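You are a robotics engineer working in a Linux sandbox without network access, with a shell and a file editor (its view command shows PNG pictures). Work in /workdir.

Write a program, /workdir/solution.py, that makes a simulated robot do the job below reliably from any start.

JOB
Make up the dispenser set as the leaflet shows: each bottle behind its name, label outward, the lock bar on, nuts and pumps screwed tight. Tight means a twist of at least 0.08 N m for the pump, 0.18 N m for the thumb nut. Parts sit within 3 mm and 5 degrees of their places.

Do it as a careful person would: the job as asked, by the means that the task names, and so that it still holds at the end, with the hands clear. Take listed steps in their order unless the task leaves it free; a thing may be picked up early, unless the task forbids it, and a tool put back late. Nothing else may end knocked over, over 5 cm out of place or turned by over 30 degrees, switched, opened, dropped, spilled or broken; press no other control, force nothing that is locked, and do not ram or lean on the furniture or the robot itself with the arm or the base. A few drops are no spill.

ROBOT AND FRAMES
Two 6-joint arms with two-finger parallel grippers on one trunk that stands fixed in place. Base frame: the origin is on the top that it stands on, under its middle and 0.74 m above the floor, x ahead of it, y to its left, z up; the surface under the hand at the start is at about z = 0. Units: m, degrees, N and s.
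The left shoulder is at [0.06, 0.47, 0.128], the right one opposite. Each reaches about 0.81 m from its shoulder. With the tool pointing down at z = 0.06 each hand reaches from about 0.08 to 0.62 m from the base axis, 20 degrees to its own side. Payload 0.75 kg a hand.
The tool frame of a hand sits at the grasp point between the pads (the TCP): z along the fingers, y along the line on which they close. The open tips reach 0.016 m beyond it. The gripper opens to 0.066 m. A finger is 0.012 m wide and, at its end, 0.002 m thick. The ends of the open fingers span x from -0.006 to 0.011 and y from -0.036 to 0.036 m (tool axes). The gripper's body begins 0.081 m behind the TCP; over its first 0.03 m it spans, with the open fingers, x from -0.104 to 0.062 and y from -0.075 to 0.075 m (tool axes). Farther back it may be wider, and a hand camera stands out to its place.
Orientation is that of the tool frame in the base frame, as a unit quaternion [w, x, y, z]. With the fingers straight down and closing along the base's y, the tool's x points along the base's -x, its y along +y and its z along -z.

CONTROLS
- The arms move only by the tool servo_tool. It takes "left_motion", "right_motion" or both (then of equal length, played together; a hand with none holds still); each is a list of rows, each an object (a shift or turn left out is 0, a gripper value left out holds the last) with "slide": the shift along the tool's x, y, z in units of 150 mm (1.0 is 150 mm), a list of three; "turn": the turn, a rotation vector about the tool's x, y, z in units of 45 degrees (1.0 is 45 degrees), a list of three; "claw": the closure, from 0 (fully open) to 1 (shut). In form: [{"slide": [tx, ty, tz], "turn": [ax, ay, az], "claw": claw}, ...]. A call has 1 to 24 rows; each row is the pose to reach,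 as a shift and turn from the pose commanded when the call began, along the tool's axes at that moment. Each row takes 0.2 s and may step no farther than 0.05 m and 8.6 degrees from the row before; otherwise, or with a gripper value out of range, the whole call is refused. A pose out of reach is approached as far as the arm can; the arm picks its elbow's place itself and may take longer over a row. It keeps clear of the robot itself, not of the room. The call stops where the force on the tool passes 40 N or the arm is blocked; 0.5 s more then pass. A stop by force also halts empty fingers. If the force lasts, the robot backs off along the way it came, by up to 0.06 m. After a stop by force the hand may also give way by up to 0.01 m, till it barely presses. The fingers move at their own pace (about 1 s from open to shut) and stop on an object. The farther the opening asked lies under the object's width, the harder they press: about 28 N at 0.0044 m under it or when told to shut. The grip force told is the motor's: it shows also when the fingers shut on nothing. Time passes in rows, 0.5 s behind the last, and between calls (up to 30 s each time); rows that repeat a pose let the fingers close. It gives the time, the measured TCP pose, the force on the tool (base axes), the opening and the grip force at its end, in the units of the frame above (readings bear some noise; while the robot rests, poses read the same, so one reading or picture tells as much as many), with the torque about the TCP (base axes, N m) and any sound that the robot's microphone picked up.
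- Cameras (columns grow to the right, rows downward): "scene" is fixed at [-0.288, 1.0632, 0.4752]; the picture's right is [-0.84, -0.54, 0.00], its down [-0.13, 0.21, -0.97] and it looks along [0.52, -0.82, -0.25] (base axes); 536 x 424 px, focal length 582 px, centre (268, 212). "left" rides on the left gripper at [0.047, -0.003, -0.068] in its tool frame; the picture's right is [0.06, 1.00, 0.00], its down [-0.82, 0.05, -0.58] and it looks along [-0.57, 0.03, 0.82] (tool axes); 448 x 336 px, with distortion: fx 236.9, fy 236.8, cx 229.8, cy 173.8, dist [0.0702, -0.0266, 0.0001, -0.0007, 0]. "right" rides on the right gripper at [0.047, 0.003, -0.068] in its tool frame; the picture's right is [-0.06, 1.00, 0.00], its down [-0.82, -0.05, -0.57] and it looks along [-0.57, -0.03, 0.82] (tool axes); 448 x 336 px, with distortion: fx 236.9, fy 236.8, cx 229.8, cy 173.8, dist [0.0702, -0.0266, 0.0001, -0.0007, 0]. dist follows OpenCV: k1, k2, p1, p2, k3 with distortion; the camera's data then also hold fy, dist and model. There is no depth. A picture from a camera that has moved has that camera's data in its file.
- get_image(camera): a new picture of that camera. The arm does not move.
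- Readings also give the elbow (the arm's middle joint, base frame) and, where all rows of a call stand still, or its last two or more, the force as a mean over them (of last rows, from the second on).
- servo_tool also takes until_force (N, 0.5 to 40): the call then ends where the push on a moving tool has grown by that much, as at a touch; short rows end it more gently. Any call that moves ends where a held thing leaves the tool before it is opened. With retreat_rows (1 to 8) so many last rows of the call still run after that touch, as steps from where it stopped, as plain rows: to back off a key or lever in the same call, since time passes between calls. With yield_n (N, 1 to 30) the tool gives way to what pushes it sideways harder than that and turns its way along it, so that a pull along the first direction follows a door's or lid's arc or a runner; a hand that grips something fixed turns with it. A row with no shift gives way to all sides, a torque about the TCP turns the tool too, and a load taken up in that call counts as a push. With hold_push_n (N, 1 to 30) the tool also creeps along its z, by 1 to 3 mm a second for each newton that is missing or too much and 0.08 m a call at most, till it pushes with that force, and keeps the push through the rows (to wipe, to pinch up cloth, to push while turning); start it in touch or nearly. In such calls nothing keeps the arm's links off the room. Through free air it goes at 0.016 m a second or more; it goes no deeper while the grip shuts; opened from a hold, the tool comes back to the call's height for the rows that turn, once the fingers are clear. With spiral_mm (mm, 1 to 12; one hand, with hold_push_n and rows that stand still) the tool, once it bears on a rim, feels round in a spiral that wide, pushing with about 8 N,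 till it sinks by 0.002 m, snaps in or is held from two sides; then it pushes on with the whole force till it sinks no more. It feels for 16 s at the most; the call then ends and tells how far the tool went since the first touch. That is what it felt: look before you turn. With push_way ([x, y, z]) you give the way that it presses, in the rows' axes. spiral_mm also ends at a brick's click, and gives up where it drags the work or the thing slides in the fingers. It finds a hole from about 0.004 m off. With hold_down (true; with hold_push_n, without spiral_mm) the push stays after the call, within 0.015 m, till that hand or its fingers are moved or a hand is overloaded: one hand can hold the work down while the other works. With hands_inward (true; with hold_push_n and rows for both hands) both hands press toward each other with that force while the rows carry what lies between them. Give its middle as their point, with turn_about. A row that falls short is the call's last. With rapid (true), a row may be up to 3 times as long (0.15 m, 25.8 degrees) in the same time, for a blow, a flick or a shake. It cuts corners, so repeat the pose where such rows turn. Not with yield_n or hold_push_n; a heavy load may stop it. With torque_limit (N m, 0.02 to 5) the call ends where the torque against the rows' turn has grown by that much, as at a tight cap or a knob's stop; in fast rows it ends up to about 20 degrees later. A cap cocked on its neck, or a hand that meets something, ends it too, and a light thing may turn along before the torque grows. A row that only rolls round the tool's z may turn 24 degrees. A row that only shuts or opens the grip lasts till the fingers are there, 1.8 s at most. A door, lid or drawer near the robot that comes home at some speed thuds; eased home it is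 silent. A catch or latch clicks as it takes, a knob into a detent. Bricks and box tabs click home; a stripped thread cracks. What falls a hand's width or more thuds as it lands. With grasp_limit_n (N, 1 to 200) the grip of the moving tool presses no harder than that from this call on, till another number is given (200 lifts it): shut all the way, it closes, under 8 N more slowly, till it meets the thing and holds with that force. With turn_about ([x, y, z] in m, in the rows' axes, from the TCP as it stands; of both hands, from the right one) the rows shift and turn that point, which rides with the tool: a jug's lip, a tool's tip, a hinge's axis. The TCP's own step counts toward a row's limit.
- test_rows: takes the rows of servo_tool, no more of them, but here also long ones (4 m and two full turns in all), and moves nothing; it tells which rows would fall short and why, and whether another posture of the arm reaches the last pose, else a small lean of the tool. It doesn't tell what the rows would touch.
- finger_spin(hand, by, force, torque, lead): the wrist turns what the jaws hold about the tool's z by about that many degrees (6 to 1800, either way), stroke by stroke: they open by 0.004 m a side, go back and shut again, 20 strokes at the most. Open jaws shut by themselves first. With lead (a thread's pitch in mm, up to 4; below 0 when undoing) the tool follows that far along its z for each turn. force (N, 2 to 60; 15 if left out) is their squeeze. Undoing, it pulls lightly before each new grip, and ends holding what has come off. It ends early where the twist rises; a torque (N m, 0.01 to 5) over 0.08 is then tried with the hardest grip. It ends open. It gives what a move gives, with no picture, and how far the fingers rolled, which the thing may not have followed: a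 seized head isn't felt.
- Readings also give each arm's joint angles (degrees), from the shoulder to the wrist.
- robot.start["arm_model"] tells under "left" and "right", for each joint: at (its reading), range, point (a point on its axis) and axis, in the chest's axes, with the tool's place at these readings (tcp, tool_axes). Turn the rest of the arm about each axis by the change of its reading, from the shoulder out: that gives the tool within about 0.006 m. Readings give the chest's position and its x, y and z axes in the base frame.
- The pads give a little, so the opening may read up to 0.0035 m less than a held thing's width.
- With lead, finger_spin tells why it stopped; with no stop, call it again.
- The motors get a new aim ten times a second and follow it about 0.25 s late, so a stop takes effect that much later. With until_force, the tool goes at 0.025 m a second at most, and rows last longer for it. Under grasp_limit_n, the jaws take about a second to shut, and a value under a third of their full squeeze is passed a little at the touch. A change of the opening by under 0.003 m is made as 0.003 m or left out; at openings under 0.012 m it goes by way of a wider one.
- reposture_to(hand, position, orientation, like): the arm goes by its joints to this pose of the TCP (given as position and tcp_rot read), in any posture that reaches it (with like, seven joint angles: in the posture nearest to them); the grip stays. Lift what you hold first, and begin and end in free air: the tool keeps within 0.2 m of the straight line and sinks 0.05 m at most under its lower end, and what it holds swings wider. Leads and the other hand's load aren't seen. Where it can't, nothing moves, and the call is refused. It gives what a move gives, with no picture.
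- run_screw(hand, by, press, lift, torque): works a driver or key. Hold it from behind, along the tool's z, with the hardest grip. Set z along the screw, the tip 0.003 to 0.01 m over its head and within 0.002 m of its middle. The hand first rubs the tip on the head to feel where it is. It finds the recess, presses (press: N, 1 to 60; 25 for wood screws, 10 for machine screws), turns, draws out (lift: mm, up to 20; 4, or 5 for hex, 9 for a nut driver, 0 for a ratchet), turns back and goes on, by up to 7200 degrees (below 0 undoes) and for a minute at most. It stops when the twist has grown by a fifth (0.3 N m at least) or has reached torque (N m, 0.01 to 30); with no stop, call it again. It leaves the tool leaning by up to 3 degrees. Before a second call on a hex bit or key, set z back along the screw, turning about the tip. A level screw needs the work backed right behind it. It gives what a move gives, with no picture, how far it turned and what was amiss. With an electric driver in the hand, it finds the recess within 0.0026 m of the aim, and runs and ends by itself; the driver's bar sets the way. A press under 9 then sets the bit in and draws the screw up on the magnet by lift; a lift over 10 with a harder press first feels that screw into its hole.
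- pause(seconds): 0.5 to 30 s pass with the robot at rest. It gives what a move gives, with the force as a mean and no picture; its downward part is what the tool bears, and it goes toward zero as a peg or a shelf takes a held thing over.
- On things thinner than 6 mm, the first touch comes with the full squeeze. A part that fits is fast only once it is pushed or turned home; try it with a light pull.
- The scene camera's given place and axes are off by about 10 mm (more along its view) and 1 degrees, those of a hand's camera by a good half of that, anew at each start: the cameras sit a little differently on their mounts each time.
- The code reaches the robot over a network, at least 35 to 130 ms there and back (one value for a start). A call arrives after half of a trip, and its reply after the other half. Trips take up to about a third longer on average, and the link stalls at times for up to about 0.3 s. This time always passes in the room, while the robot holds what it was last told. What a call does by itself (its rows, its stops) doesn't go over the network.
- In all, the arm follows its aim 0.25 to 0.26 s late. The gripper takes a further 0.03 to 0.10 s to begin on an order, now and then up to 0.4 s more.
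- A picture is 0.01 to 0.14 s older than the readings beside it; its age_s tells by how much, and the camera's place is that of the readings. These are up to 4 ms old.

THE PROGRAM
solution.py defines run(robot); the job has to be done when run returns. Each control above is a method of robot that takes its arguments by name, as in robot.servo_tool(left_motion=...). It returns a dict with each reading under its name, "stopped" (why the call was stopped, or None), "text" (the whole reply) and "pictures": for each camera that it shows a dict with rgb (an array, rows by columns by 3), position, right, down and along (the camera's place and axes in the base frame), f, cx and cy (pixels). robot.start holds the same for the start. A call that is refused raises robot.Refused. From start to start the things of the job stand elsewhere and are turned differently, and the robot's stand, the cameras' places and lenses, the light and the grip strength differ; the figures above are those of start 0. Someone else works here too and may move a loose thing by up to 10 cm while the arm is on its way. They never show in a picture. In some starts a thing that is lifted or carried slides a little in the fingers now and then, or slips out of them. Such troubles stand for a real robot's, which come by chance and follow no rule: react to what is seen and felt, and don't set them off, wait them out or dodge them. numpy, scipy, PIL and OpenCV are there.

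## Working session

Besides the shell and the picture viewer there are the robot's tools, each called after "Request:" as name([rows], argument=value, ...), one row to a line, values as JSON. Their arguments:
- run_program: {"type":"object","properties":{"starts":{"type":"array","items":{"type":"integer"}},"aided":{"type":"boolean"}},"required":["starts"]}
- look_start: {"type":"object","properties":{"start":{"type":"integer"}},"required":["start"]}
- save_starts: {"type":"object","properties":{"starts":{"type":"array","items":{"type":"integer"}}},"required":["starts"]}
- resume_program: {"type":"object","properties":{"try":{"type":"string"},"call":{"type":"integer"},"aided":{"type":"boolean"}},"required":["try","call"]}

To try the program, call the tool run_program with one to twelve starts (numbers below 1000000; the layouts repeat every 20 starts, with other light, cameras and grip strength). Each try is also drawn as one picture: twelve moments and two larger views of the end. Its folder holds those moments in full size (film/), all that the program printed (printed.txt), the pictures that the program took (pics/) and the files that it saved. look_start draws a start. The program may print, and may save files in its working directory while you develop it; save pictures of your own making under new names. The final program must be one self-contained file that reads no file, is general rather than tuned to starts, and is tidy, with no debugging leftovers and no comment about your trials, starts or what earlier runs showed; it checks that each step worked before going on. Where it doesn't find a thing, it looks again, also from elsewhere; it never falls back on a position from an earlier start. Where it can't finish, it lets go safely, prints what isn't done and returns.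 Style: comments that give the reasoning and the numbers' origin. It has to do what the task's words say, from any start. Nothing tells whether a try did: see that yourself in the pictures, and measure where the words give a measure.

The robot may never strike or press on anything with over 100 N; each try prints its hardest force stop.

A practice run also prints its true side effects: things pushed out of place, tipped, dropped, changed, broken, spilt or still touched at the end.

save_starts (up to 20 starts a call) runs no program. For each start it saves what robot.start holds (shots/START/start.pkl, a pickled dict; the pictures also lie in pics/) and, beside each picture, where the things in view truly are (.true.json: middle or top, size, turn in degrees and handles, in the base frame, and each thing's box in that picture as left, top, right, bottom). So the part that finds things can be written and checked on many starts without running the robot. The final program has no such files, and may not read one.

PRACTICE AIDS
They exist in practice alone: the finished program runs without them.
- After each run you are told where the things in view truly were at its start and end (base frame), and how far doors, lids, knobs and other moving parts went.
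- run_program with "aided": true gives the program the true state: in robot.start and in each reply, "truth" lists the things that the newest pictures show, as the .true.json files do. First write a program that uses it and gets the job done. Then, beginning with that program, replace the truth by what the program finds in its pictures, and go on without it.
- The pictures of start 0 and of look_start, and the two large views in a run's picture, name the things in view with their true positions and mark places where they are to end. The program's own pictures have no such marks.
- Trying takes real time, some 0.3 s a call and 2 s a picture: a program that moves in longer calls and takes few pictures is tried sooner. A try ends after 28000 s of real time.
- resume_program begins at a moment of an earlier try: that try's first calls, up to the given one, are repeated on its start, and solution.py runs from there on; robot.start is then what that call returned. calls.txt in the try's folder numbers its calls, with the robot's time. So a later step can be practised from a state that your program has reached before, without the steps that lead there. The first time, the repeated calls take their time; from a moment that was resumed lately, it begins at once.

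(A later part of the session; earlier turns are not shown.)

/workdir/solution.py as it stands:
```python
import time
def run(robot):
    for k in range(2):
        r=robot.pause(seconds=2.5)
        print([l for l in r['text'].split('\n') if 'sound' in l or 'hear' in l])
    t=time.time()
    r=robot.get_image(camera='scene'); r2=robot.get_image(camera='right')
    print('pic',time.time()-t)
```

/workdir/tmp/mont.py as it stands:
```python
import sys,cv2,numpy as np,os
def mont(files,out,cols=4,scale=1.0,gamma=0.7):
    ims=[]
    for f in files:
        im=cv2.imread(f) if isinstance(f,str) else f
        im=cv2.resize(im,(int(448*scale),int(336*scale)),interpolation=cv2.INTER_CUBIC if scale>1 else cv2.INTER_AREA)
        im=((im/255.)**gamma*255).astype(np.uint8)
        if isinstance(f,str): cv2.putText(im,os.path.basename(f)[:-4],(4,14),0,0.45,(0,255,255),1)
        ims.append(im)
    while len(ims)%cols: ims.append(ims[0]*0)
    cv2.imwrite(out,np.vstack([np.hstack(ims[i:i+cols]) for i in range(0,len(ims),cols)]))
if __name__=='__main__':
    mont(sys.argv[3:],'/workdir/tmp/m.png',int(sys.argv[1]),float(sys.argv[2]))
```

```bash
cd /workdir; mkdir -p dev; cat > dev/probe_lib.py <<'E'
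import numpy as np, time, pickle, sys, os, json
from scipy.spatial.transform import Rotation as Rot
def qR(q): return Rot.from_quat([q[1],q[2],q[3],q[0]]).as_matrix()
DOWN=np.diag([-1.,1,-1])
def Rz(a): return Rot.from_euler('z',a,degrees=True).as_matrix()
def Ry(a): return Rot.from_euler('y',a,degrees=True).as_matrix()
def Rx(a): return Rot.from_euler('x',a,degrees=True).as_matrix()
SH={'left':np.array([.06,.47,.128]),'right':np.array([.06,-.47,.128])}
class P:
    def __init__(s,robot):
        s.r=robot; s.last=robot.start; s.log=[]
        s.cmd={h:[np.array(s.last[h+'_position']),qR(s.last[h+'_tcp_rot'])] for h in SH}
        s.truth=s.last.get('truth')
    def thing(s,name,k=0): return [t for t in s.truth if t['name']==name][k]
    def go(s,h,p,R=None,claw=None,step=0.03,quiet=False,**kw):
        p=np.array(p,float)
        p0,R0=s.cmd[h]
        if R is None: R=R0
        reach=np.linalg.norm(p-0.2*R[:,2]-SH[h])
        if reach>0.6: print('OUT OF REACH',h,p,reach); return None
        d=R0.T@(p-p0); rv=Rot.from_matrix(R0.T@R).as_rotvec(degrees=True)
        n=min(24,int(max(np.linalg.norm(d)/step,np.linalg.norm(rv)/8))+1)
        rows=[dict(slide=list(d*k/n/0.15),turn=list(rv*k/n/45)) for k in range(1,n+1)]
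        if claw is not None:
            for r in rows: r['claw']=claw
        r=s.r.servo_tool(**{h+'_motion':rows},**kw)
        s.cmd[h]=[p,R]; s.last=r
        if r['stopped'] and 'measured' in r['stopped']: s.sync(h)
        s.log.append(dict(h=h,p=p,R=R,r={k:v for k,v in r.items() if k not in('pictures','truth')}))
        if not quiet: print(h[0],'t',r['time_s'],np.round(p,3),'err',np.round((np.array(r[h+'_position'])-p)*1000,1),np.round(Rot.from_matrix(qR(r[h+'_tcp_rot'])@R.T).as_rotvec(degrees=True),1),'F',r[h+'_wrist_force'],'op',r[h+'_opening'],r[h+'_finger_force'],r['stopped'] or '',s.extra(r))
        return r
    def extra(s,r):
        return {k:v for k,v in r.items() if not k.startswith(('left_','right_','chest','time_s','text','stopped','truth','pictures','left joints','right joints'))} or ''
    def sync(s,h): s.cmd[h]=[np.array(s.last[h+'_position']),qR(s.last[h+'_tcp_rot'])]
    def pic(s,h,tag=''):
        r=s.r.get_image(camera=h)
        s.log.append(dict(pic=r['pictures'][h],h=h,tag=tag,truth=r.get('truth'),r={k:v for k,v in s.last.items() if k not in('pictures','truth')}))
        if r.get('truth'): s.truth=r['truth']
        return r
    def save(s): pickle.dump(s.log,open('log.pkl','wb'))
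E
cat > dev/p2.py <<'E'
def run(robot):
    p=P(robot)
    st=p.thing('dispenser stand'); c=np.array(st['centre']); yaw=st['yaw']; u=Rz(yaw)[:,0]
    pumps=[np.array(t['centre']) for t in p.truth if t['name']=='pump']
    bar=np.array(p.thing('lock bar')['centre'])
    gb=np.array(p.thing('shampoo bottle')['centre']); ob=np.array(p.thing('body wash bottle')['centre']); nut=np.array(p.thing('thumb nut')['centre'])
    def look(h,q,R=DOWN,tag=''):
        if p.go(h,q,R,quiet=True): p.pic(h,tag)
    look('right',[0.25,-0.25,0.27])
    look('right',[0.28,-0.26,0.18])
    look('right',[pumps[0][0],pumps[0][1],0.17])
    look('right',[pumps[1][0]-0.03,pumps[1][1],0.165])
    look('right',[pumps[1][0],pumps[1][1]-0.03,0.17],Rz(90)@DOWN)
    look('right',[pumps[1][0],pumps[1][1]-0.07,0.14],Rz(90)@Ry(-30)@DOWN)
    p.go('right',[pumps[1][0],pumps[1][1]-0.07,0.2],Rz(90)@DOWN)
    look('right',[bar[0],bar[1]-0.02,0.2],Rz(90)@DOWN)
    look('right',[bar[0],bar[1]+0.02,0.2],Rz(0)@DOWN)
    look('right',[bar[0],bar[1]+0.04,0.18],Rz(-90)@DOWN)
    look('right',[bar[0]-0.1,bar[1]+0.03,0.10],Rz(0)@DOWN) if 0 else None
    p.go('right',[0.25,-0.3,0.25],DOWN)
    look('left',[0.2,0.1,0.27])
    look('left',[0.2,0.06,0.2])
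    look('left',[0.22,0.07,0.17])
    look('left',[0.33,0.14,0.24],Rz(-100)@DOWN)
    look('left',[0.36,0.1,0.17],Rz(-100)@DOWN)
    look('left',[0.27,0.1,0.16],Rz(-100)@DOWN)
    look('left',[0.25,0.3,0.27])
    look('left',[gb[0]-0.03,gb[1],0.17])
    look('left',[ob[0]-0.06,ob[1],0.17])
    look('left',[gb[0],gb[1]-0.08,0.17],Rz(90)@DOWN)
    look('left',[nut[0],nut[1]-0.03,0.17],DOWN)
    look('left',[nut[0]-0.01,nut[1]-0.03,0.08],DOWN)
    p.go('left',[nut[0],nut[1]-0.03,0.2],DOWN)
    post=c-0.12*u if (c-0.12*u)[0]<c[0] else c+0.12*u
    look('left',[post[0],post[1],0.17])
    p.pic('scene')
    p.save()
E
cat dev/probe_lib.py dev/p2.py > solution.py
```

```text
(no output)
```

Request:
run_program(starts=[10], aided=true)

```text
start 10: the program ran to its end; ended at 48 s after 46 calls; force stops 0; side effects: none; picture: runs/004_start10/film.png
truly, at the start (base frame, m): dispenser stand middle [0.338, -0.039, 0.064], turned -170.0 degrees; shampoo bottle middle [0.362, 0.378, 0.068], turned -90.0 degrees; conditioner bottle middle [0.462, 0.378, 0.068], turned -90.0 degrees; body wash bottle middle [0.262, 0.377, 0.068], turned -90.0 degrees; lock bar middle [0.358, -0.202, 0.024], turned 3.0 degrees; pump middle [0.271, -0.296, 0.074], turned -87.0 degrees; pump middle [0.356, -0.292, 0.074], turned -87.0 degrees; pump middle [0.44, -0.273, 0.074], turned -15.0 degrees; thumb nut middle [0.312, 0.292, 0.016], turned 0.0 degrees; thumb nut middle [0.412, 0.293, 0.016], turned 0.0 degrees; blue pump tray middle [0.36, -0.247, 0.047], turned -87.0 degrees; blue bottle tray middle [0.362, 0.343, 0.007], turned -90.0 degrees; dispenser leaflet middle [0.632, 0.118, 0.133], turned -90.0 degrees
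truly, at the end (base frame, m): dispenser stand middle [0.338, -0.039, 0.064], turned -170.0 degrees; shampoo bottle middle [0.362, 0.378, 0.068], turned -90.0 degrees; conditioner bottle middle [0.462, 0.378, 0.068], turned -90.0 degrees; body wash bottle middle [0.262, 0.377, 0.068], turned -90.0 degrees; lock bar middle [0.358, -0.202, 0.024], turned 3.0 degrees; pump middle [0.271, -0.296, 0.074], turned -87.0 degrees; pump middle [0.356, -0.292, 0.074], turned -87.0 degrees; pump middle [0.44, -0.273, 0.074], turned -15.0 degrees; thumb nut middle [0.312, 0.292, 0.016], turned 0.0 degrees; thumb nut middle [0.412, 0.293, 0.016], turned 0.0 degrees; blue bottle tray middle [0.362, 0.343, 0.007], turned -90.0 degrees; blue pump tray middle [0.36, -0.247, 0.047], turned -87.0 degrees; dispenser leaflet middle [0.632, 0.118, 0.133], turned -90.0 degrees
r t 11.2 [ 0.356 -0.362  0.2  ] err [-1.6 -0.5 -2.8] [1.3 0.2 0.2] F [-4.1, -2.3, -1.9] op 0.066 0.0  
r t 21.9 [ 0.25 -0.3   0.25] err [1.3 3.6 0.1] [ 0.5 -0.3 -0.2] F [2.8, 3.3, 2.1] op 0.066 0.0  
l t 47.4 [0.312 0.262 0.2  ] err [-2.5 -0.7 -6. ] [0.3 0.9 0.2] F [-0.5, -0.9, -4.0] op 0.066 0.1  
OUT OF REACH left [ 0.21982307 -0.05983778  0.17      ] 0.6040161323200048
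```

```bash
cd /workdir; ls runs/004_start10; python3 tmp/mont.py 4 1.1 $(ls runs/004_start10/pics/0*right.png | grep -v 000_) $(ls runs/004_start10/pics/0*left.png | grep -v 000_)
```

```text
calls.txt
film
film.png
log.pkl
pics
printed.txt
solution.py
```

View /workdir/tmp/m.png

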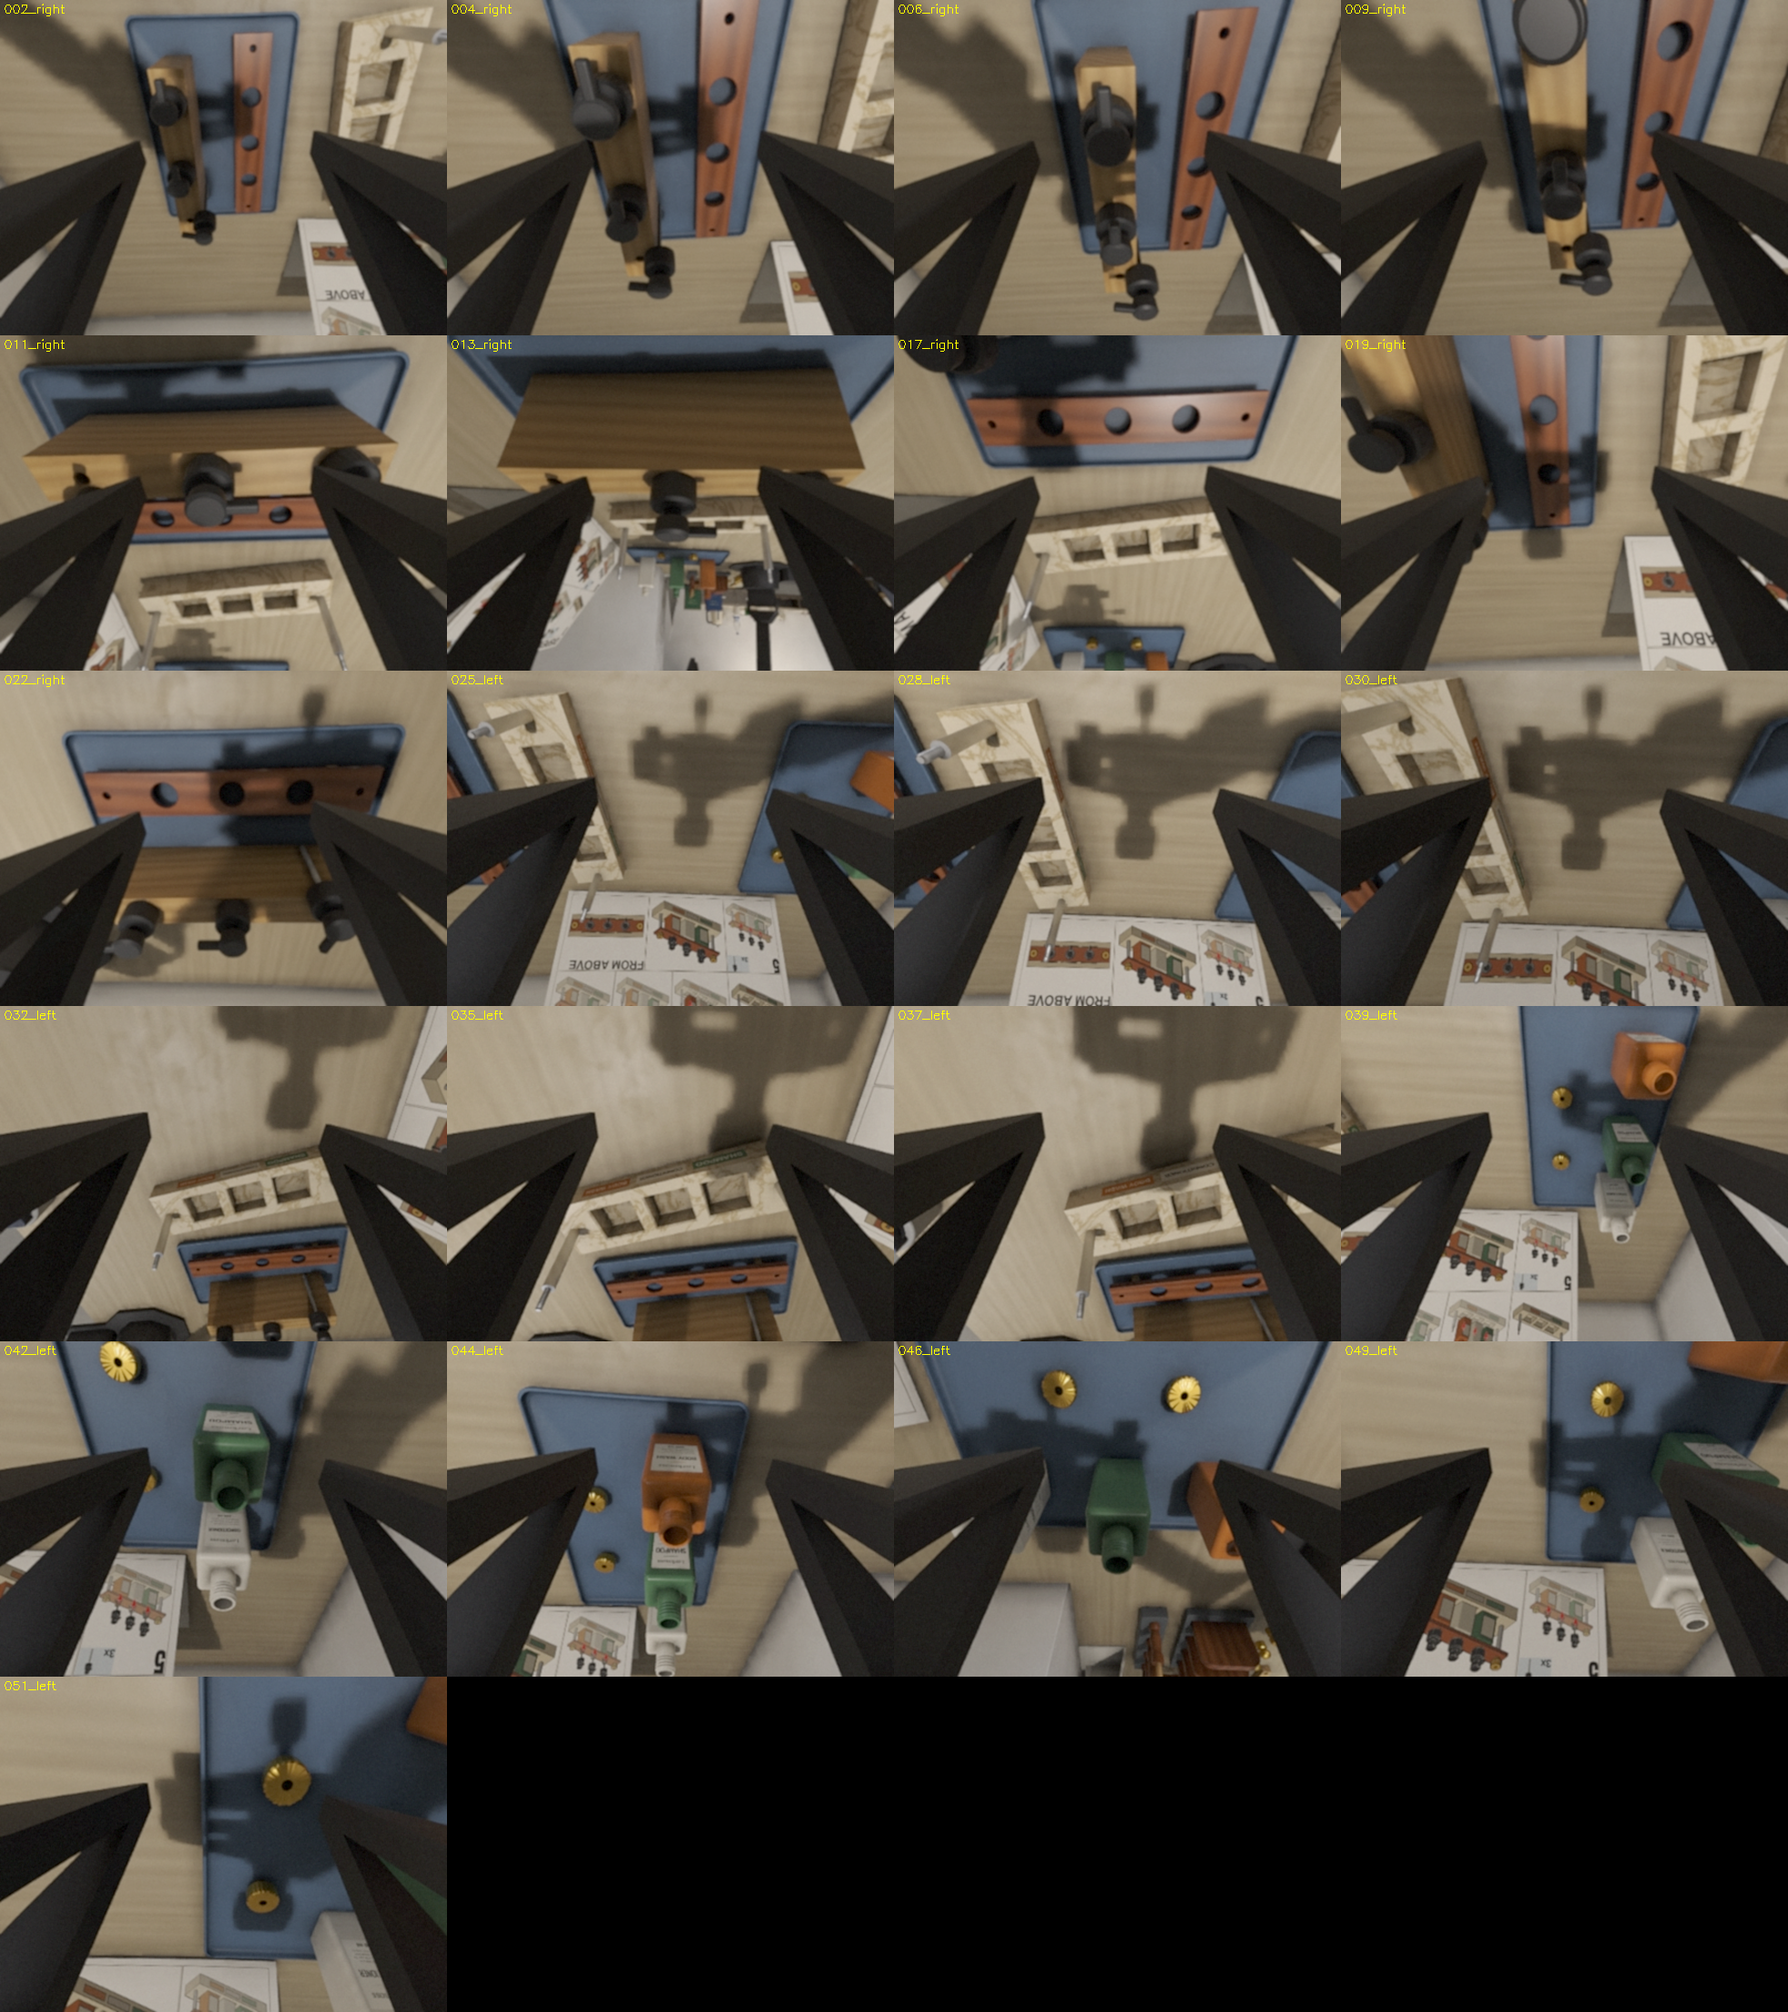

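```bash
cd /workdir; cat > dev/p3.py <<'E'
def run(robot):
    p=P(robot)
    st=p.thing('dispenser stand'); c=np.array(st['centre']); yaw=st['yaw']; u=Rz(yaw)[:,0]; v=Rz(yaw)[:,1]
    p.go('right',[0.25,-0.3,0.25],DOWN)
    g=c+0.033*v; R=Rz(yaw)@DOWN
    p.go('left',[g[0],g[1],0.2],R); p.pic('left')
    p.go('left',[g[0],g[1],0.08],R,claw=0.45); p.pic('left')
    p.go('left',[g[0],g[1],0.05],R,claw=0.45); p.pic('left')
    p.go('left',[g[0],g[1],0.028],R,until_force=12,step=0.005); p.pic('left')
    r=p.go('left',p.cmd['left'][0],R,claw=1.0); print(r['text']); p.pic('left')
    print(robot.pause(seconds=1)['left_mean force'])
    q=p.cmd['left'][0]
    p.go('left',q+[0,0,0.02],R,step=0.005); p.pic('left');p.pic('scene'); print(p.thing('dispenser stand'))
    print(robot.pause(seconds=1)['left_mean force'])
    p.go('left',q,R,step=0.005)
    p.go('left',q+[-0.07,0,0],R,step=0.005); p.pic('left');p.pic('scene'); print(p.thing('dispenser stand'))
    p.go('left',q+[-0.07,0,0],Rz(-45)@R,step=0.005); p.pic('left');p.pic('scene'); print(p.thing('dispenser stand'))
    p.go('left',p.cmd['left'][0],claw=0.45)
    p.go('left',p.cmd['left'][0]+[0,0,0.17],claw=0.45);p.pic('left')
    p.save()
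E
cat dev/probe_lib.py dev/p3.py > solution.py
```

```text
(no output)
```

Request:
run_program(starts=[16], aided=true)

```text
start 16: the program ran to its end; ended at 25 s after 26 calls; force stops 0; side effects: none; picture: runs/005_start16/film.png
truly, at the start (base frame, m): dispenser stand middle [0.326, 0.08, 0.064], turned 7.0 degrees; shampoo bottle middle [0.347, 0.359, 0.068], turned -70.0 degrees; conditioner bottle middle [0.441, 0.393, 0.068], turned -70.0 degrees; body wash bottle middle [0.253, 0.324, 0.068], turned -70.0 degrees; lock bar middle [0.341, -0.143, 0.024], turned 12.0 degrees; pump middle [0.271, -0.25, 0.074], turned -78.0 degrees; pump middle [0.354, -0.232, 0.074], turned -78.0 degrees; pump middle [0.437, -0.214, 0.074], turned -78.0 degrees; thumb nut middle [0.33, 0.261, 0.016], turned 20.0 degrees; thumb nut middle [0.423, 0.296, 0.016], turned 20.0 degrees; blue pump tray middle [0.351, -0.187, 0.047], turned -78.0 degrees; blue bottle tray middle [0.359, 0.326, 0.007], turned -70.0 degrees; dispenser leaflet middle [0.689, 0.027, 0.133], turned -94.0 degrees
truly, at the end (base frame, m): dispenser stand middle [0.275, 0.094, 0.064], turned 8.0 degrees; shampoo bottle middle [0.347, 0.359, 0.068], turned -70.0 degrees; conditioner bottle middle [0.441, 0.393, 0.068], turned -70.0 degrees; body wash bottle middle [0.253, 0.324, 0.068], turned -70.0 degrees; lock bar middle [0.341, -0.143, 0.024], turned 12.0 degrees; pump middle [0.271, -0.25, 0.074], turned -78.0 degrees; pump middle [0.354, -0.232, 0.074], turned -78.0 degrees; pump middle [0.437, -0.214, 0.074], turned -78.0 degrees; thumb nut middle [0.33, 0.261, 0.016], turned 20.0 degrees; thumb nut middle [0.423, 0.296, 0.016], turned 20.0 degrees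; blue pump tray middle [0.351, -0.187, 0.047], turned -78.0 degrees; blue bottle tray middle [0.359, 0.326, 0.007], turned -70.0 degrees
 1. ] [ 0.5 -0.2  0.2] F [0.5, 2.6, 1.8] op 0.0659 0.0  
l t 3.6 [0.322 0.113 0.2  ] err [ 0.3  3.3 -0.2] [ 0.3  0.2 -0. ] F [-3.7, 5.2, -2.4] op 0.0659 0.0  
l t 5.4 [0.322 0.113 0.08 ] err [2.8 0.  5.5] [-0.4 -0.4  0.1] F [0.1, 0.5, 2.5] op 0.0359 0.0  
l t 6.4 [0.322 0.113 0.05 ] err [2.9 0.3 5.1] [-0.4 -0.4  0.2] F [-0.3, -0.2, 2.4] op 0.0359 0.0  
l t 8.2 [0.322 0.113 0.028] err [ 3.1 -0.3  5.3] [-0.4 -0.4  0.2] F [0.3, -0.7, 1.5] op 0.0359 0.1  
l t 9.6 [0.322 0.113 0.028] err [ 2.9 -1.8  3.5] [-0.7 -0.4  0.1] F [1.0, 0.1, 2.3] op 0.017 31.2  
time_s: 9.6
left_position: [0.3249, 0.111, 0.0315]
left_tcp_rot: [0.003, -0.062, 0.998, -0.006]
left_wrist_force: [1.0, 0.1, 2.3]
left_mean force: [0.6, -0.49, 1.66]
left_wrist_torque: [0.11, 0.08, -0.16]
left_opening: 0.017
left_finger_force: 31.2
left_joint angles: [53.5, 24.9, 0.0, 93.7, 0.2, 60.6, 60.5]
left_elbow: [0.1671, 0.325, 0.3751]
right_position: [0.2505, -0.2998, 0.2497]
right_tcp_rot: [0.0, -0.003, 1.0, 0.003]
right_wrist_force: [2.6, 2.6, 1.9]
right_mean force: [1.82, 2.62, 1.33]
right_wrist_torque: [-0.03, -0.03, -0.05]
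right_opening: 0.0659
right_finger_force: 0.0
right_joint angles: [41.6, -19.6, 0.0, 106.0, 0.3, 93.4, 41.3]
right_elbow: [0.027, -0.5001, 0.431]
left joints allow a turn about the tool's z of: [230.0, -110.0]
chest position: [0.0, 0.0001, 0.1278]
chest axes: [[1.0, 0.0, 0.0], [0.0, 1.0, 0.0], [0.0, 0.0, 1.0]]
[0.67, -0.36, 2.0]
l t 12.8 [0.322 0.113 0.048] err [ -2.4   5.9 -15.6] [ 1.8  1.1 -0.2] F [-1.6, 1.6, -11.2] op 0.0154 30.4  
{'name': 'dispenser stand', 'centre': [0.322, 0.088, 0.064], 'size': [0.274, 0.08, 0.128], 'yaw': 11.0, 'tilt': 0, 'foot_top_z': [0.0, 0.128]}
[-0.6, 1.28, -11.58]
l t 16.1 [0.322 0.113 0.028] err [-2.5  5.   4.3] [ 1.5  1.  -0.5] F [-2.8, 7.2, 14.3] op 0.0154 30.9  
l t 19.6 [0.252 0.113 0.028] err [31.8  6.7  4.1] [-0.6 -2.   2.3] F [16.3, -4.9, 3.5] op 0.0154 31.2  
{'name': 'dispenser stand', 'centre': [0.29, 0.091, 0.064], 'size': [0.274, 0.08, 0.128], 'yaw': 16.0, 'tilt': 0, 'foot_top_z': [0.0, 0.128]}
l t 21.7 [0.252 0.113 0.028] err [23.   7.5  3.8] [-0.7 -0.5  6.9] F [7.6, -1.6, 4.6] op 0.0262 31.4  
{'name': 'dispenser stand', 'centre': [0.28, 0.092, 0.064], 'size': [0.274, 0.08, 0.128], 'yaw': 7.0, 'tilt': 0, 'foot_top_z': [0.0, 0.128]}
l t 23.1 [0.252 0.113 0.028] err [25.8  9.4  4.4] [-0.1 -1.4  2.9] F [11.2, 2.7, 5.1] op 0.0346 0.0  
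l t 24.9 [0.252 0.113 0.198] err [  1.2   1.5 -10.3] [1.2 0.4 0.4] F [0.6, -0.5, -2.7] op 0.0362 0.1
```

```bash
cd /workdir; cat > dev/kin0.py <<'E'
import numpy as np,pickle
from scipy.spatial.transform import Rotation as Rot
def qR(q): return Rot.from_quat([q[1],q[2],q[3],q[0]]).as_matrix()
def rv(v): return Rot.from_rotvec(v).as_matrix()
J=[0,1,3,4,5,6]
class K:
    def __init__(s,m,chest):
        s.at=np.radians(m['at'])[J]; s.pt=np.array(m['point'])[J]+chest; s.ax=np.array(m['axis'])[J]; s.ax/=np.linalg.norm(s.ax,axis=1)[:,None]
        s.T=np.eye(4); s.T[:3,:3]=Rot.from_matrix(np.array(m['tool_axes']).T).as_matrix(); s.T[:3,3]=np.array(m['tcp'])+chest
    def fk(s,q,jac=False):
        T=np.eye(4); A=[];Pp=[]
        for a,p,d in zip(s.ax,s.pt,q-s.at):
            A.append(T[:3,:3]@a); Pp.append(T[:3,:3]@p+T[:3,3])
            E=np.eye(4); E[:3,:3]=rv(a*d); E[:3,3]=p-E[:3,:3]@p; T=T@E
        T=T@s.T
        if jac:
            A=np.array(A); return T,np.vstack([np.cross(A,T[:3,3]-np.array(Pp)).T,A.T])
        return T
    def ik(s,p,R,q):
        q=q.copy()
        for i in range(30):
            T,Jm=s.fk(q,True); e=np.r_[p-T[:3,3],Rot.from_matrix(R@T[:3,:3].T).as_rotvec()]
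            q+=np.linalg.solve(Jm.T@Jm+1e-8*np.eye(6),Jm.T@e)
            if np.abs(e).max()<1e-7: break
        return q
E
cat > tmp/a1.py <<'E'
import sys; sys.path.insert(0,'dev')
from kin0 import *
np.set_printoptions(suppress=True,precision=2,linewidth=200)
st=pickle.load(open('shots/10/start.pkl','rb')); L=pickle.load(open('runs/004_start10/log.pkl','rb'))
for h in('left','right'):
    k=K(st['arm_model'][h],np.array([0,0,.128])); prev=np.radians(st[h+'_joint angles'])[J]
    for e in L:
        if 'pic' in e or e['h']!=h: continue
        r=e['r']; q=np.radians(r[h+'_joint angles'])[J]
        qm=k.ik(np.array(r[h+'_position']),qR(r[h+'_tcp_rot']),q); qc=k.ik(e['p'],e['R'],q)
        print(h[0],'fkerr',(k.fk(q)[:3,3]-r[h+'_position'])*1000,'q',np.degrees(q).round(0),'dq',np.degrees(q-prev).round(0),'lag',np.degrees(qc-qm)); prev=q
E
python3 tmp/a1.py
```

```text
l fkerr [-0.44 -0.2   0.6 ] q [ 69.   8.  72.  -0. 100.  69.] dq [18. -5.  9. -0. -5. 18.] lag [-0.1  -0.09 -0.56  0.3   0.52  0.29]
l fkerr [ 0.34 -0.14  0.04] q [71. 14. 76. -0. 89. 71.] dq [  1.   6.   4.  -0. -11.   2.] lag [ 0.19  0.8  -0.12  0.35  0.05  0.19]
l fkerr [ 0.32  0.26 -0.16] q [68. 14. 82. -0. 84. 69.] dq [-2.  0.  6.  0. -6. -2.] lag [-0.28  0.63  0.21  0.37 -0.2  -0.55]
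l fkerr [-0.1  -0.17 -0.19] q [ 51.  14.  71.  -0.  96. -49.] dq [ -17.   -0.  -11.    0.   13. -117.] lag [-0.28  0.12 -0.82  0.11  0.36 -0.61]
l fkerr [-0.37 -0.14 -0.66] q [ 51.  24.  68.  -0.  89. -49.] dq [ 0. 10. -3.  0. -7. -0.] lag [-0.01  0.32  0.04  0.11 -0.6  -0.19]
l fkerr [ 0.18 -0.34  0.59] q [ 60.  15.  84.  -0.  81. -40.] dq [ 9. -9. 17. -0. -8.  9.] lag [ 0.02 -0.82  0.46  0.28 -0.04  0.12]
l fkerr [-0.17  0.   -0.23] q [ 42. -19. 102.   0.  97.  41.] dq [-18. -34.  18.   0.  16.  81.] lag [-0.11  0.07 -0.25 -0.03  0.67  0.58]
l fkerr [ 0.31 -0.21  0.3 ] q [ 19. -13. 115.   0.  77.  19.] dq [-23.   6.  13.   0. -19. -23.] lag [ 0.02  0.38 -0.   -0.52  0.28  0.01]
l fkerr [ 0.19 -0.1   0.27] q [ 33. -36. 133.   0.  82.  33.] dq [ 14. -23.  18.   0.   5.  14.] lag [ 0.41 -0.11 -0.06 -0.49  0.89  0.36]
l fkerr [-0.03  0.22 -0.24] q [ 30.  -2. 104.   1.  78. 119.] dq [ -3.  34. -29.   0.  -4.  86.] lag [ 0.06  0.66 -1.09 -0.74  0.46  1.02]
l fkerr [ 0.07 -0.44  0.11] q [ 39.  -5. 107.   0.  78.  40.] dq [ 10.  -3.   3.  -0.  -0. -79.] lag [ 0.5  -0.36  0.23 -0.42  0.18 -0.33]
l fkerr [-0.18 -0.31 -0.14] q [ 40.  -1. 120.   0.  61.  40.] dq [  1.   4.  13.   0. -17.   0.] lag [ 0.42  0.79  0.41 -0.36 -0.33  0.37]
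l fkerr [-0.3   0.03 -0.57] q [ 40.  -5. 103.   0.  84.  40.] dq [ -1.  -4. -17.   0.  23.  -0.] lag [-0.18 -0.46 -0.66 -0.33  0.19 -0.37]
r fkerr [-0.13 -0.11  0.01] q [ 49. -12.  95.   0.  97.  49.] dq [ -3. -30.  32.   0.  -3.  -2.] lag [-0.17 -0.54  0.67  0.09 -0.05 -0.04]
r fkerr [ 0.41 -0.23 -0.17] q [ 44. -10. 110.   0.  80.  44.] dq [ -6.   2.  15.   0. -17.  -6.] lag [-0.26  0.56  0.36  0.07 -0.18 -0.16]
r fkerr [ 0.18 -0.19  0.04] q [ 40. -15. 117.   0.  78.  40.] dq [-4. -5.  7.  0. -2. -4.] lag [-0.25 -0.23  0.36 -0.09 -0.05 -0.12]
r fkerr [ 0.21 -0.25 -0.09] q [ 34.  -6. 110.   0.  77.  34.] dq [-6.  8. -7.  0. -1. -6.] lag [-0.21  0.4  -0.39 -0.29 -0.22 -0.14]
r fkerr [-0.14 -0.08 -0.13] q [ 27.  -5. 107.   0.  78. -63.] dq [ -7.   2.  -3.   0.   1. -97.] lag [-0.11  0.63 -0.9  -0.56  0.46 -0.15]
r fkerr [0.22 0.01 0.09] q [   2.   -7.  121.   32.   69. -101.] dq [-25.  -3.  14.  32.  -9. -38.] lag [-0.16  0.2   0.35 -0.22 -0.2   0.31]
r fkerr [0.28 0.11 0.12] q [ 19.  -8. 106.   1.  83. -71.] dq [ 18.  -1. -15. -31.  14.  30.] lag [ 0.8   0.43 -1.   -1.29  0.84  1.12]
r fkerr [-0.43  0.17  0.26] q [ 39.   5.  90.   0.  85. -51.] dq [ 20.  13. -16.  -1.   3.  20.] lag [ 0.61  0.84 -1.14 -0.38  0.61  0.8 ]
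r fkerr [0.12 0.17 0.35] q [44. 10. 82.  0. 87. 43.] dq [ 4.  5. -7. -0.  2. 94.] lag [ 0.54  0.8  -1.1  -0.33  0.45  0.9 ]
r fkerr [ 0.13 -0.35 -0.06] q [ 46.  13.  82.   0.  85. 135.] dq [ 2.  3. -1.  0. -2. 92.] lag [ 0.37  0.42 -0.44 -0.23 -0.09  0.79]
r fkerr [0.03 0.2  0.42] q [ 42. -19. 106.   0.  93.  42.] dq [ -3. -33.  24.  -0.   8. -93.] lag [-0.32 -0.27  0.24 -0.11  0.58 -0.55]
```

```bash
cd /workdir; cat > dev/p4.py <<'E'
def run(robot):
    p=P(robot)
    st=p.thing('dispenser stand'); c=np.array(st['centre']); yaw=st['yaw']; u=Rz(yaw)[:,0]; v=Rz(yaw)[:,1]
    if u[0]<0: u=-u; v=-v; yaw+=180
    gb=np.array(p.thing('shampoo bottle')['centre']); by=p.thing('shampoo bottle')['yaw']
    bar=np.array(p.thing('lock bar')['centre']); baryaw=p.thing('lock bar')['yaw']
    pumps=[np.array(t['centre']) for t in p.truth if t['name']=='pump']
    def look(h,q,R=DOWN,tag='',**k):
        if p.go(h,q,R,quiet=True,**k): p.pic(h,tag)
    look('right',[bar[0]-0.12,bar[1],0.19],tag='bar')
    look('right',[bar[0]-0.02,bar[1]-0.01,0.18],Rz(90)@DOWN,tag='bar')
    look('right',[pumps[0][0]-0.01,pumps[0][1],0.165],tag='pump')
    look('right',[pumps[0][0],pumps[0][1]-0.05,0.165],Rz(90)@DOWN,tag='pump')
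    look('right',[pumps[0][0],pumps[0][1]-0.07,0.13],Rz(90)@Ry(-45)@DOWN,tag='pump')
    p.go('right',[0.25,-0.3,0.25],Rz(90)@DOWN,quiet=True)
    p.go('right',[0.25,-0.3,0.25],DOWN,quiet=True)
    # drag by near pocket
    g=c-0.06*u; R=Rz(yaw)@DOWN
    look('left',[g[0]-0.07,g[1]+0.01,0.2],R,'stand')
    look('left',[g[0],g[1],0.17],R,'stand')
    look('left',[g[0],g[1],0.08],R,'stand',claw=0.6)
    look('left',[g[0],g[1],0.04],R,'stand',claw=0.6)
    p.go('left',[g[0]-0.08,g[1]+0.11,0.036],R,step=0.008); p.pic('left');p.pic('scene'); print(p.thing('dispenser stand'))
    p.sync('left')
    p.go('left',p.cmd['left'][0]+[0.004,-0.004,0],R)
    p.go('left',p.cmd['left'][0]+[0,0,0.15],R)
    p.go('left',p.cmd['left'][0]+[0,0,0.01],R,claw=0)
    st=p.thing('dispenser stand'); c=np.array(st['centre']); yaw=st['yaw']; u=Rz(yaw)[:,0]
    if u[0]<0: u=-u; yaw+=180
    R=Rz(yaw)@DOWN; g=c-0.07*u; g[2]=0.175
    look('left',g,R,'stand')
    k=K(robot.start['arm_model']['left'],np.array([0,0,.128]))
    q0=k.ik(g,R,np.radians(p.last['left_joint angles'])[J])
    seq=list(np.arange(0.25,1.6,0.25))+list(np.arange(1.25,-1.6,-0.25))+list(np.arange(-1.25,1.6,0.25))
    for i,a in enumerate(seq):
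        T=k.fk(q0+np.radians(a)*np.array([1,1,-1,1,1,1]))
        p.go('left',T[:3,3],T[:3,:3],quiet=True); p.log[-1]['tag']='sweep'; p.pic('left','sweep')
    r=robot.pause(seconds=3); print(r['left_position'],p.last['left_position'])
    for cl in (0,0.3,0.6,0.8,1.0,0):
        p.go('left',g,R,claw=cl,quiet=True);p.go('left',g,R,claw=cl,quiet=True); p.pic('left','claw')
    # side views of stand and bottles
    look('left',c+[0,0.12,0.12],Rz(-90)@DOWN,'stand')
    look('left',[gb[0],gb[1]-0.05,0.19],Rz(by+180)@DOWN,'bottle')
    look('left',[gb[0],gb[1]-0.01,0.16],Rz(by+180)@DOWN,'bottle')
    look('left',[gb[0],gb[1]-0.1,0.1],Rz(by+180)@Ry(-40)@DOWN,'bottle')
    p.go('left',[gb[0],gb[1]-0.1,0.19],Rz(by+180)@DOWN,quiet=True)
    p.go('left',[gb[0],gb[1],0.19],Rz(by+180)@DOWN,quiet=True)
    look('left',[gb[0],gb[1],0.08],Rz(by+180)@DOWN,'bottle')
    p.go('left',p.cmd['left'][0],claw=1); p.pic('left','held')
    print(robot.pause(seconds=1)['left_mean force'])
    p.go('left',p.cmd['left'][0]+[0,0,0.04]); p.pic('left','held')
    p.go('left',p.cmd['left'][0]+[0,0,-0.036])
    p.go('left',p.cmd['left'][0],claw=0)
    p.go('left',p.cmd['left'][0]+[0,0,0.11])
    p.pic('scene')
    p.save()
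E
cat dev/probe_lib.py dev/kin0.py dev/p4.py > solution.py
```

```text
(no output)
```

Request:
run_program(starts=[9], aided=true)

```text
start 9: the program ran to its end; ended at 96 s after 128 calls; force stops 1, the hardest at 46 N; side effects: none; picture: runs/006_start9/film.png
truly, at the start (base frame, m): dispenser stand middle [0.37, 0.033, 0.064], turned -177.0 degrees; shampoo bottle middle [0.343, 0.361, 0.068], turned -100.0 degrees; conditioner bottle middle [0.441, 0.343, 0.068], turned -100.0 degrees; body wash bottle middle [0.244, 0.379, 0.068], turned -100.0 degrees; lock bar middle [0.375, -0.118, 0.024], turned -6.0 degrees; pump middle [0.275, -0.198, 0.074], turned -96.0 degrees; pump middle [0.347, -0.188, 0.074], turned -63.0 degrees; pump middle [0.444, -0.215, 0.074], turned -96.0 degrees; thumb nut middle [0.377, 0.268, 0.016], turned -10.0 degrees; blue bottle tray middle [0.337, 0.326, 0.007], turned -100.0 degrees; blue pump tray middle [0.371, -0.162, 0.047], turned -96.0 degrees; dispenser leaflet middle [0.689, -0.02, 0.133], turned -88.0 degrees
truly, at the end (base frame, m): dispenser stand middle [0.316, 0.104, 0.064], turned 163.0 degrees; shampoo bottle middle [0.347, 0.359, 0.068], turned -100.0 degrees; conditioner bottle middle [0.441, 0.343, 0.068], turned -100.0 degrees; body wash bottle middle [0.244, 0.379, 0.068], turned -100.0 degrees; lock bar middle [0.375, -0.118, 0.024], turned -6.0 degrees; pump middle [0.275, -0.198, 0.074], turned -96.0 degrees; pump middle [0.347, -0.188, 0.074], turned -63.0 degrees; pump middle [0.444, -0.215, 0.074], turned -96.0 degrees; thumb nut middle [0.377, 0.268, 0.016], turned -10.0 degrees; blue bottle tray middle [0.337, 0.326, 0.007], turned -100.0 degrees; blue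 pump tray middle [0.371, -0.162, 0.047], turned -96.0 degrees; spindle middle [0.295, 0.64, 0.056], turned 0.0 degrees; divider middle [0.185, 0.643, 0.044], turned -90.0 degrees; spindle middle [0.295, 0.69, 0.056], turned 0.0 degrees; divider middle [0.185, 0.691, 0.044], turned -90.0 degrees; spindle holder middle [0.295, 0.715, 0.011], turned -90.0 degrees
l t 27.5 [0.23  0.14  0.036] err [18.3 -5.2  5. ] [-1.2 -2.3  0.3] F [12.1, -10.7, 1.0] op 0.0247 0.0  
{'name': 'dispenser stand', 'centre': [0.319, 0.101, 0.064], 'size': [0.274, 0.08, 0.128], 'yaw': 163.0, 'tilt': 0, 'foot_top_z': [0.0, 0.128]}
l t 28.4 [0.252 0.131 0.041] err [-6.4  4.7  0.6] [ 0.5  0.2 -0.3] F [4.1, 1.3, 2.9] op 0.0257 0.0  
l t 30.0 [0.252 0.131 0.191] err [-15.5   3.1 -13.7] [ 2.5  2.4 -0.8] F [0.9, -0.7, -1.9] op 0.026 0.1  
l t 31.3 [0.252 0.131 0.201] err [-15.4   3.  -12.7] [ 2.7  2.5 -0.8] F [-1.0, -0.2, -2.0] op 0.066 0.1  
[0.2278, 0.1174, 0.1659] [0.2279, 0.1179, 0.1656]
l t 89.6 [0.343 0.361 0.08 ] err [11.  -1.9 30. ] [-1.1 -5.5  0.2] F [0.4, 0.0, 2.1] op 0.0619 0.7 stopped in row 1 (left hand): the force on the tool passed its limit at 46 N (the readings are from after the stop); the commanded pose is now the measured one {'stops so far': '1, the hardest at 46 N'}
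[-0.47, 0.0, 0.77]
l t 92.3 [0.354 0.359 0.15 ] err [-2.2  1.4 -5.3] [0.4 0.9 0.3] F [0.1, -0.1, -2.4] op 0.0616 0.2  {'stops so far': '1, the hardest at 46 N'}
l t 93.3 [0.354 0.359 0.114] err [-0.4  0.4  7.1] [-0.2 -0.5 -0. ] F [-1.7, 1.1, 15.4] op 0.0621 1.2  {'stops so far': '1, the hardest at 46 N'}
l t 94.6 [0.354 0.359 0.114] err [1.1 0.1 7.4] [-0.2 -1.2  0.2] F [1.8, 0.8, 13.6] op 0.0658 0.1  {'stops so far': '1, the hardest at 46 N'}
l t 96.0 [0.354 0.359 0.224] err [-0.8  1.2 -6.5] [0.6 0.7 0.3] F [0.6, -0.2, -3.1] op 0.066 0.3  {'stops so far': '1, the hardest at 46 N'}
```

```bash
cd /workdir; cat > tmp/a2.py <<'E'
import sys; sys.path.insert(0,'dev'); sys.path.insert(0,'tmp')
from kin0 import *
from mont import mont
import cv2
np.set_printoptions(suppress=True,precision=2,linewidth=200)
st=pickle.load(open('shots/9/start.pkl','rb')); L=pickle.load(open('runs/006_start9/log.pkl','rb'))
h='left';k=K(st['arm_model'][h],np.array([0,0,.128])); q0=None
for e in L:
    if 'pic' in e or e.get('tag')!='sweep': continue
    r=e['r']; q=np.radians(r[h+'_joint angles'])[J]
    qm=k.ik(np.array(r[h+'_position']),qR(r[h+'_tcp_rot']),q); qc=k.ik(e['p'],e['R'],q)
    if q0 is None: q0=qc
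    print('%.2f'%np.degrees(qc-q0)[0],'q',np.degrees(qm-q0),r['left_wrist_force'])
ims=[]
for i,e in enumerate(L):
    if 'pic' in e and e['tag']!='sweep' and e['h']!='scene':
        im=e['pic']['rgb'][:,:,::-1].copy(); cv2.putText(im,f"{i} {e['tag']}",(4,330),0,0.5,(0,255,255),1); ims.append(im)
mont(ims,'tmp/m.png',5,0.85)
E
python3 tmp/a2.py
```

```text
0.00 q [ 0.6  -0.5   0.99  0.75  0.99  0.33] [0.3, -0.1, 2.8]
0.25 q [ 0.87 -0.24  0.97  1.13  1.03  0.55] [-1.0, 2.3, 0.7]
0.50 q [1.22 0.38 0.84 1.14 1.52 0.89] [-2.0, 5.8, -0.3]
0.75 q [1.37 0.52 0.7  1.67 1.75 0.85] [-2.3, 4.9, -2.1]
1.00 q [1.68 0.58 0.72 2.04 1.78 1.22] [-2.0, 5.3, -2.0]
1.25 q [1.9  1.07 0.2  2.11 2.11 1.44] [-2.0, 4.9, -1.8]
1.00 q [1.92 1.11 0.09 2.11 2.19 1.46] [-2.6, 3.9, -0.9]
0.75 q [1.97 1.1  0.09 1.76 2.09 1.56] [-2.0, 0.3, -0.1]
0.50 q [1.63 0.99 0.22 1.72 1.91 1.33] [-0.5, -0.5, -0.7]
0.25 q [1.44 1.08 0.56 1.43 1.29 1.16] [1.5, -6.4, 0.7]
-0.00 q [1.23 0.9  0.79 1.14 1.04 1.01] [3.4, -5.5, 0.5]
-0.25 q [0.84 0.8  0.98 1.19 0.87 0.61] [1.3, -6.4, 0.0]
-0.50 q [0.55 0.31 1.55 0.78 0.36 0.26] [2.2, -5.9, 1.1]
-0.75 q [0.3  0.28 1.61 0.6  0.36 0.04] [2.3, -5.2, -0.3]
-1.00 q [ 0.01  0.14  1.58  0.31  0.33 -0.67] [1.7, -6.2, 0.5]
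-1.25 q [ 0.   -0.34  1.9   0.01  0.12 -0.64] [2.9, -6.2, 1.1]
-1.50 q [-0.36 -0.72  2.18 -0.21 -0.09 -0.85] [1.6, -4.9, 0.2]
-1.75 q [-0.69 -1.    2.51 -0.42 -0.44 -1.15] [2.3, -6.1, 0.5]
-1.50 q [-0.77 -0.98  2.49 -0.35 -0.52 -1.25] [3.4, -5.7, 1.4]
-1.25 q [-0.8  -0.92  2.44 -0.27  0.11 -1.29] [-1.5, 3.1, -2.8]
-1.00 q [-0.35 -0.93  2.4  -0.26  0.16 -0.96] [-0.2, 1.8, -1.3]
-0.75 q [-0.35 -0.94  2.39  0.23  0.12 -0.91] [-0.8, 1.8, -0.7]
-0.50 q [ 0.28 -1.    2.3   0.18  0.36 -0.28] [-1.9, 6.0, -1.8]
-0.25 q [ 0.26 -0.64  2.    0.71  0.55 -0.26] [-2.0, 5.5, -2.0]
0.00 q [ 0.6  -0.51  1.81  0.75  0.76  0.08] [-2.1, 5.5, -2.3]
0.25 q [ 0.84 -0.27  1.63  1.18  0.72  0.26] [-1.5, 5.1, -1.6]
0.50 q [1.27 0.28 0.96 1.15 1.66 0.59] [-2.9, 5.1, -2.2]
0.75 q [1.27 0.43 0.98 1.77 1.63 0.96] [-2.0, 5.6, -2.0]
1.00 q [1.77 0.49 0.91 1.64 1.66 1.48] [-1.3, 2.6, -0.8]
1.25 q [1.88 0.86 0.68 2.18 1.75 1.51] [-1.7, 5.5, -1.1]
```

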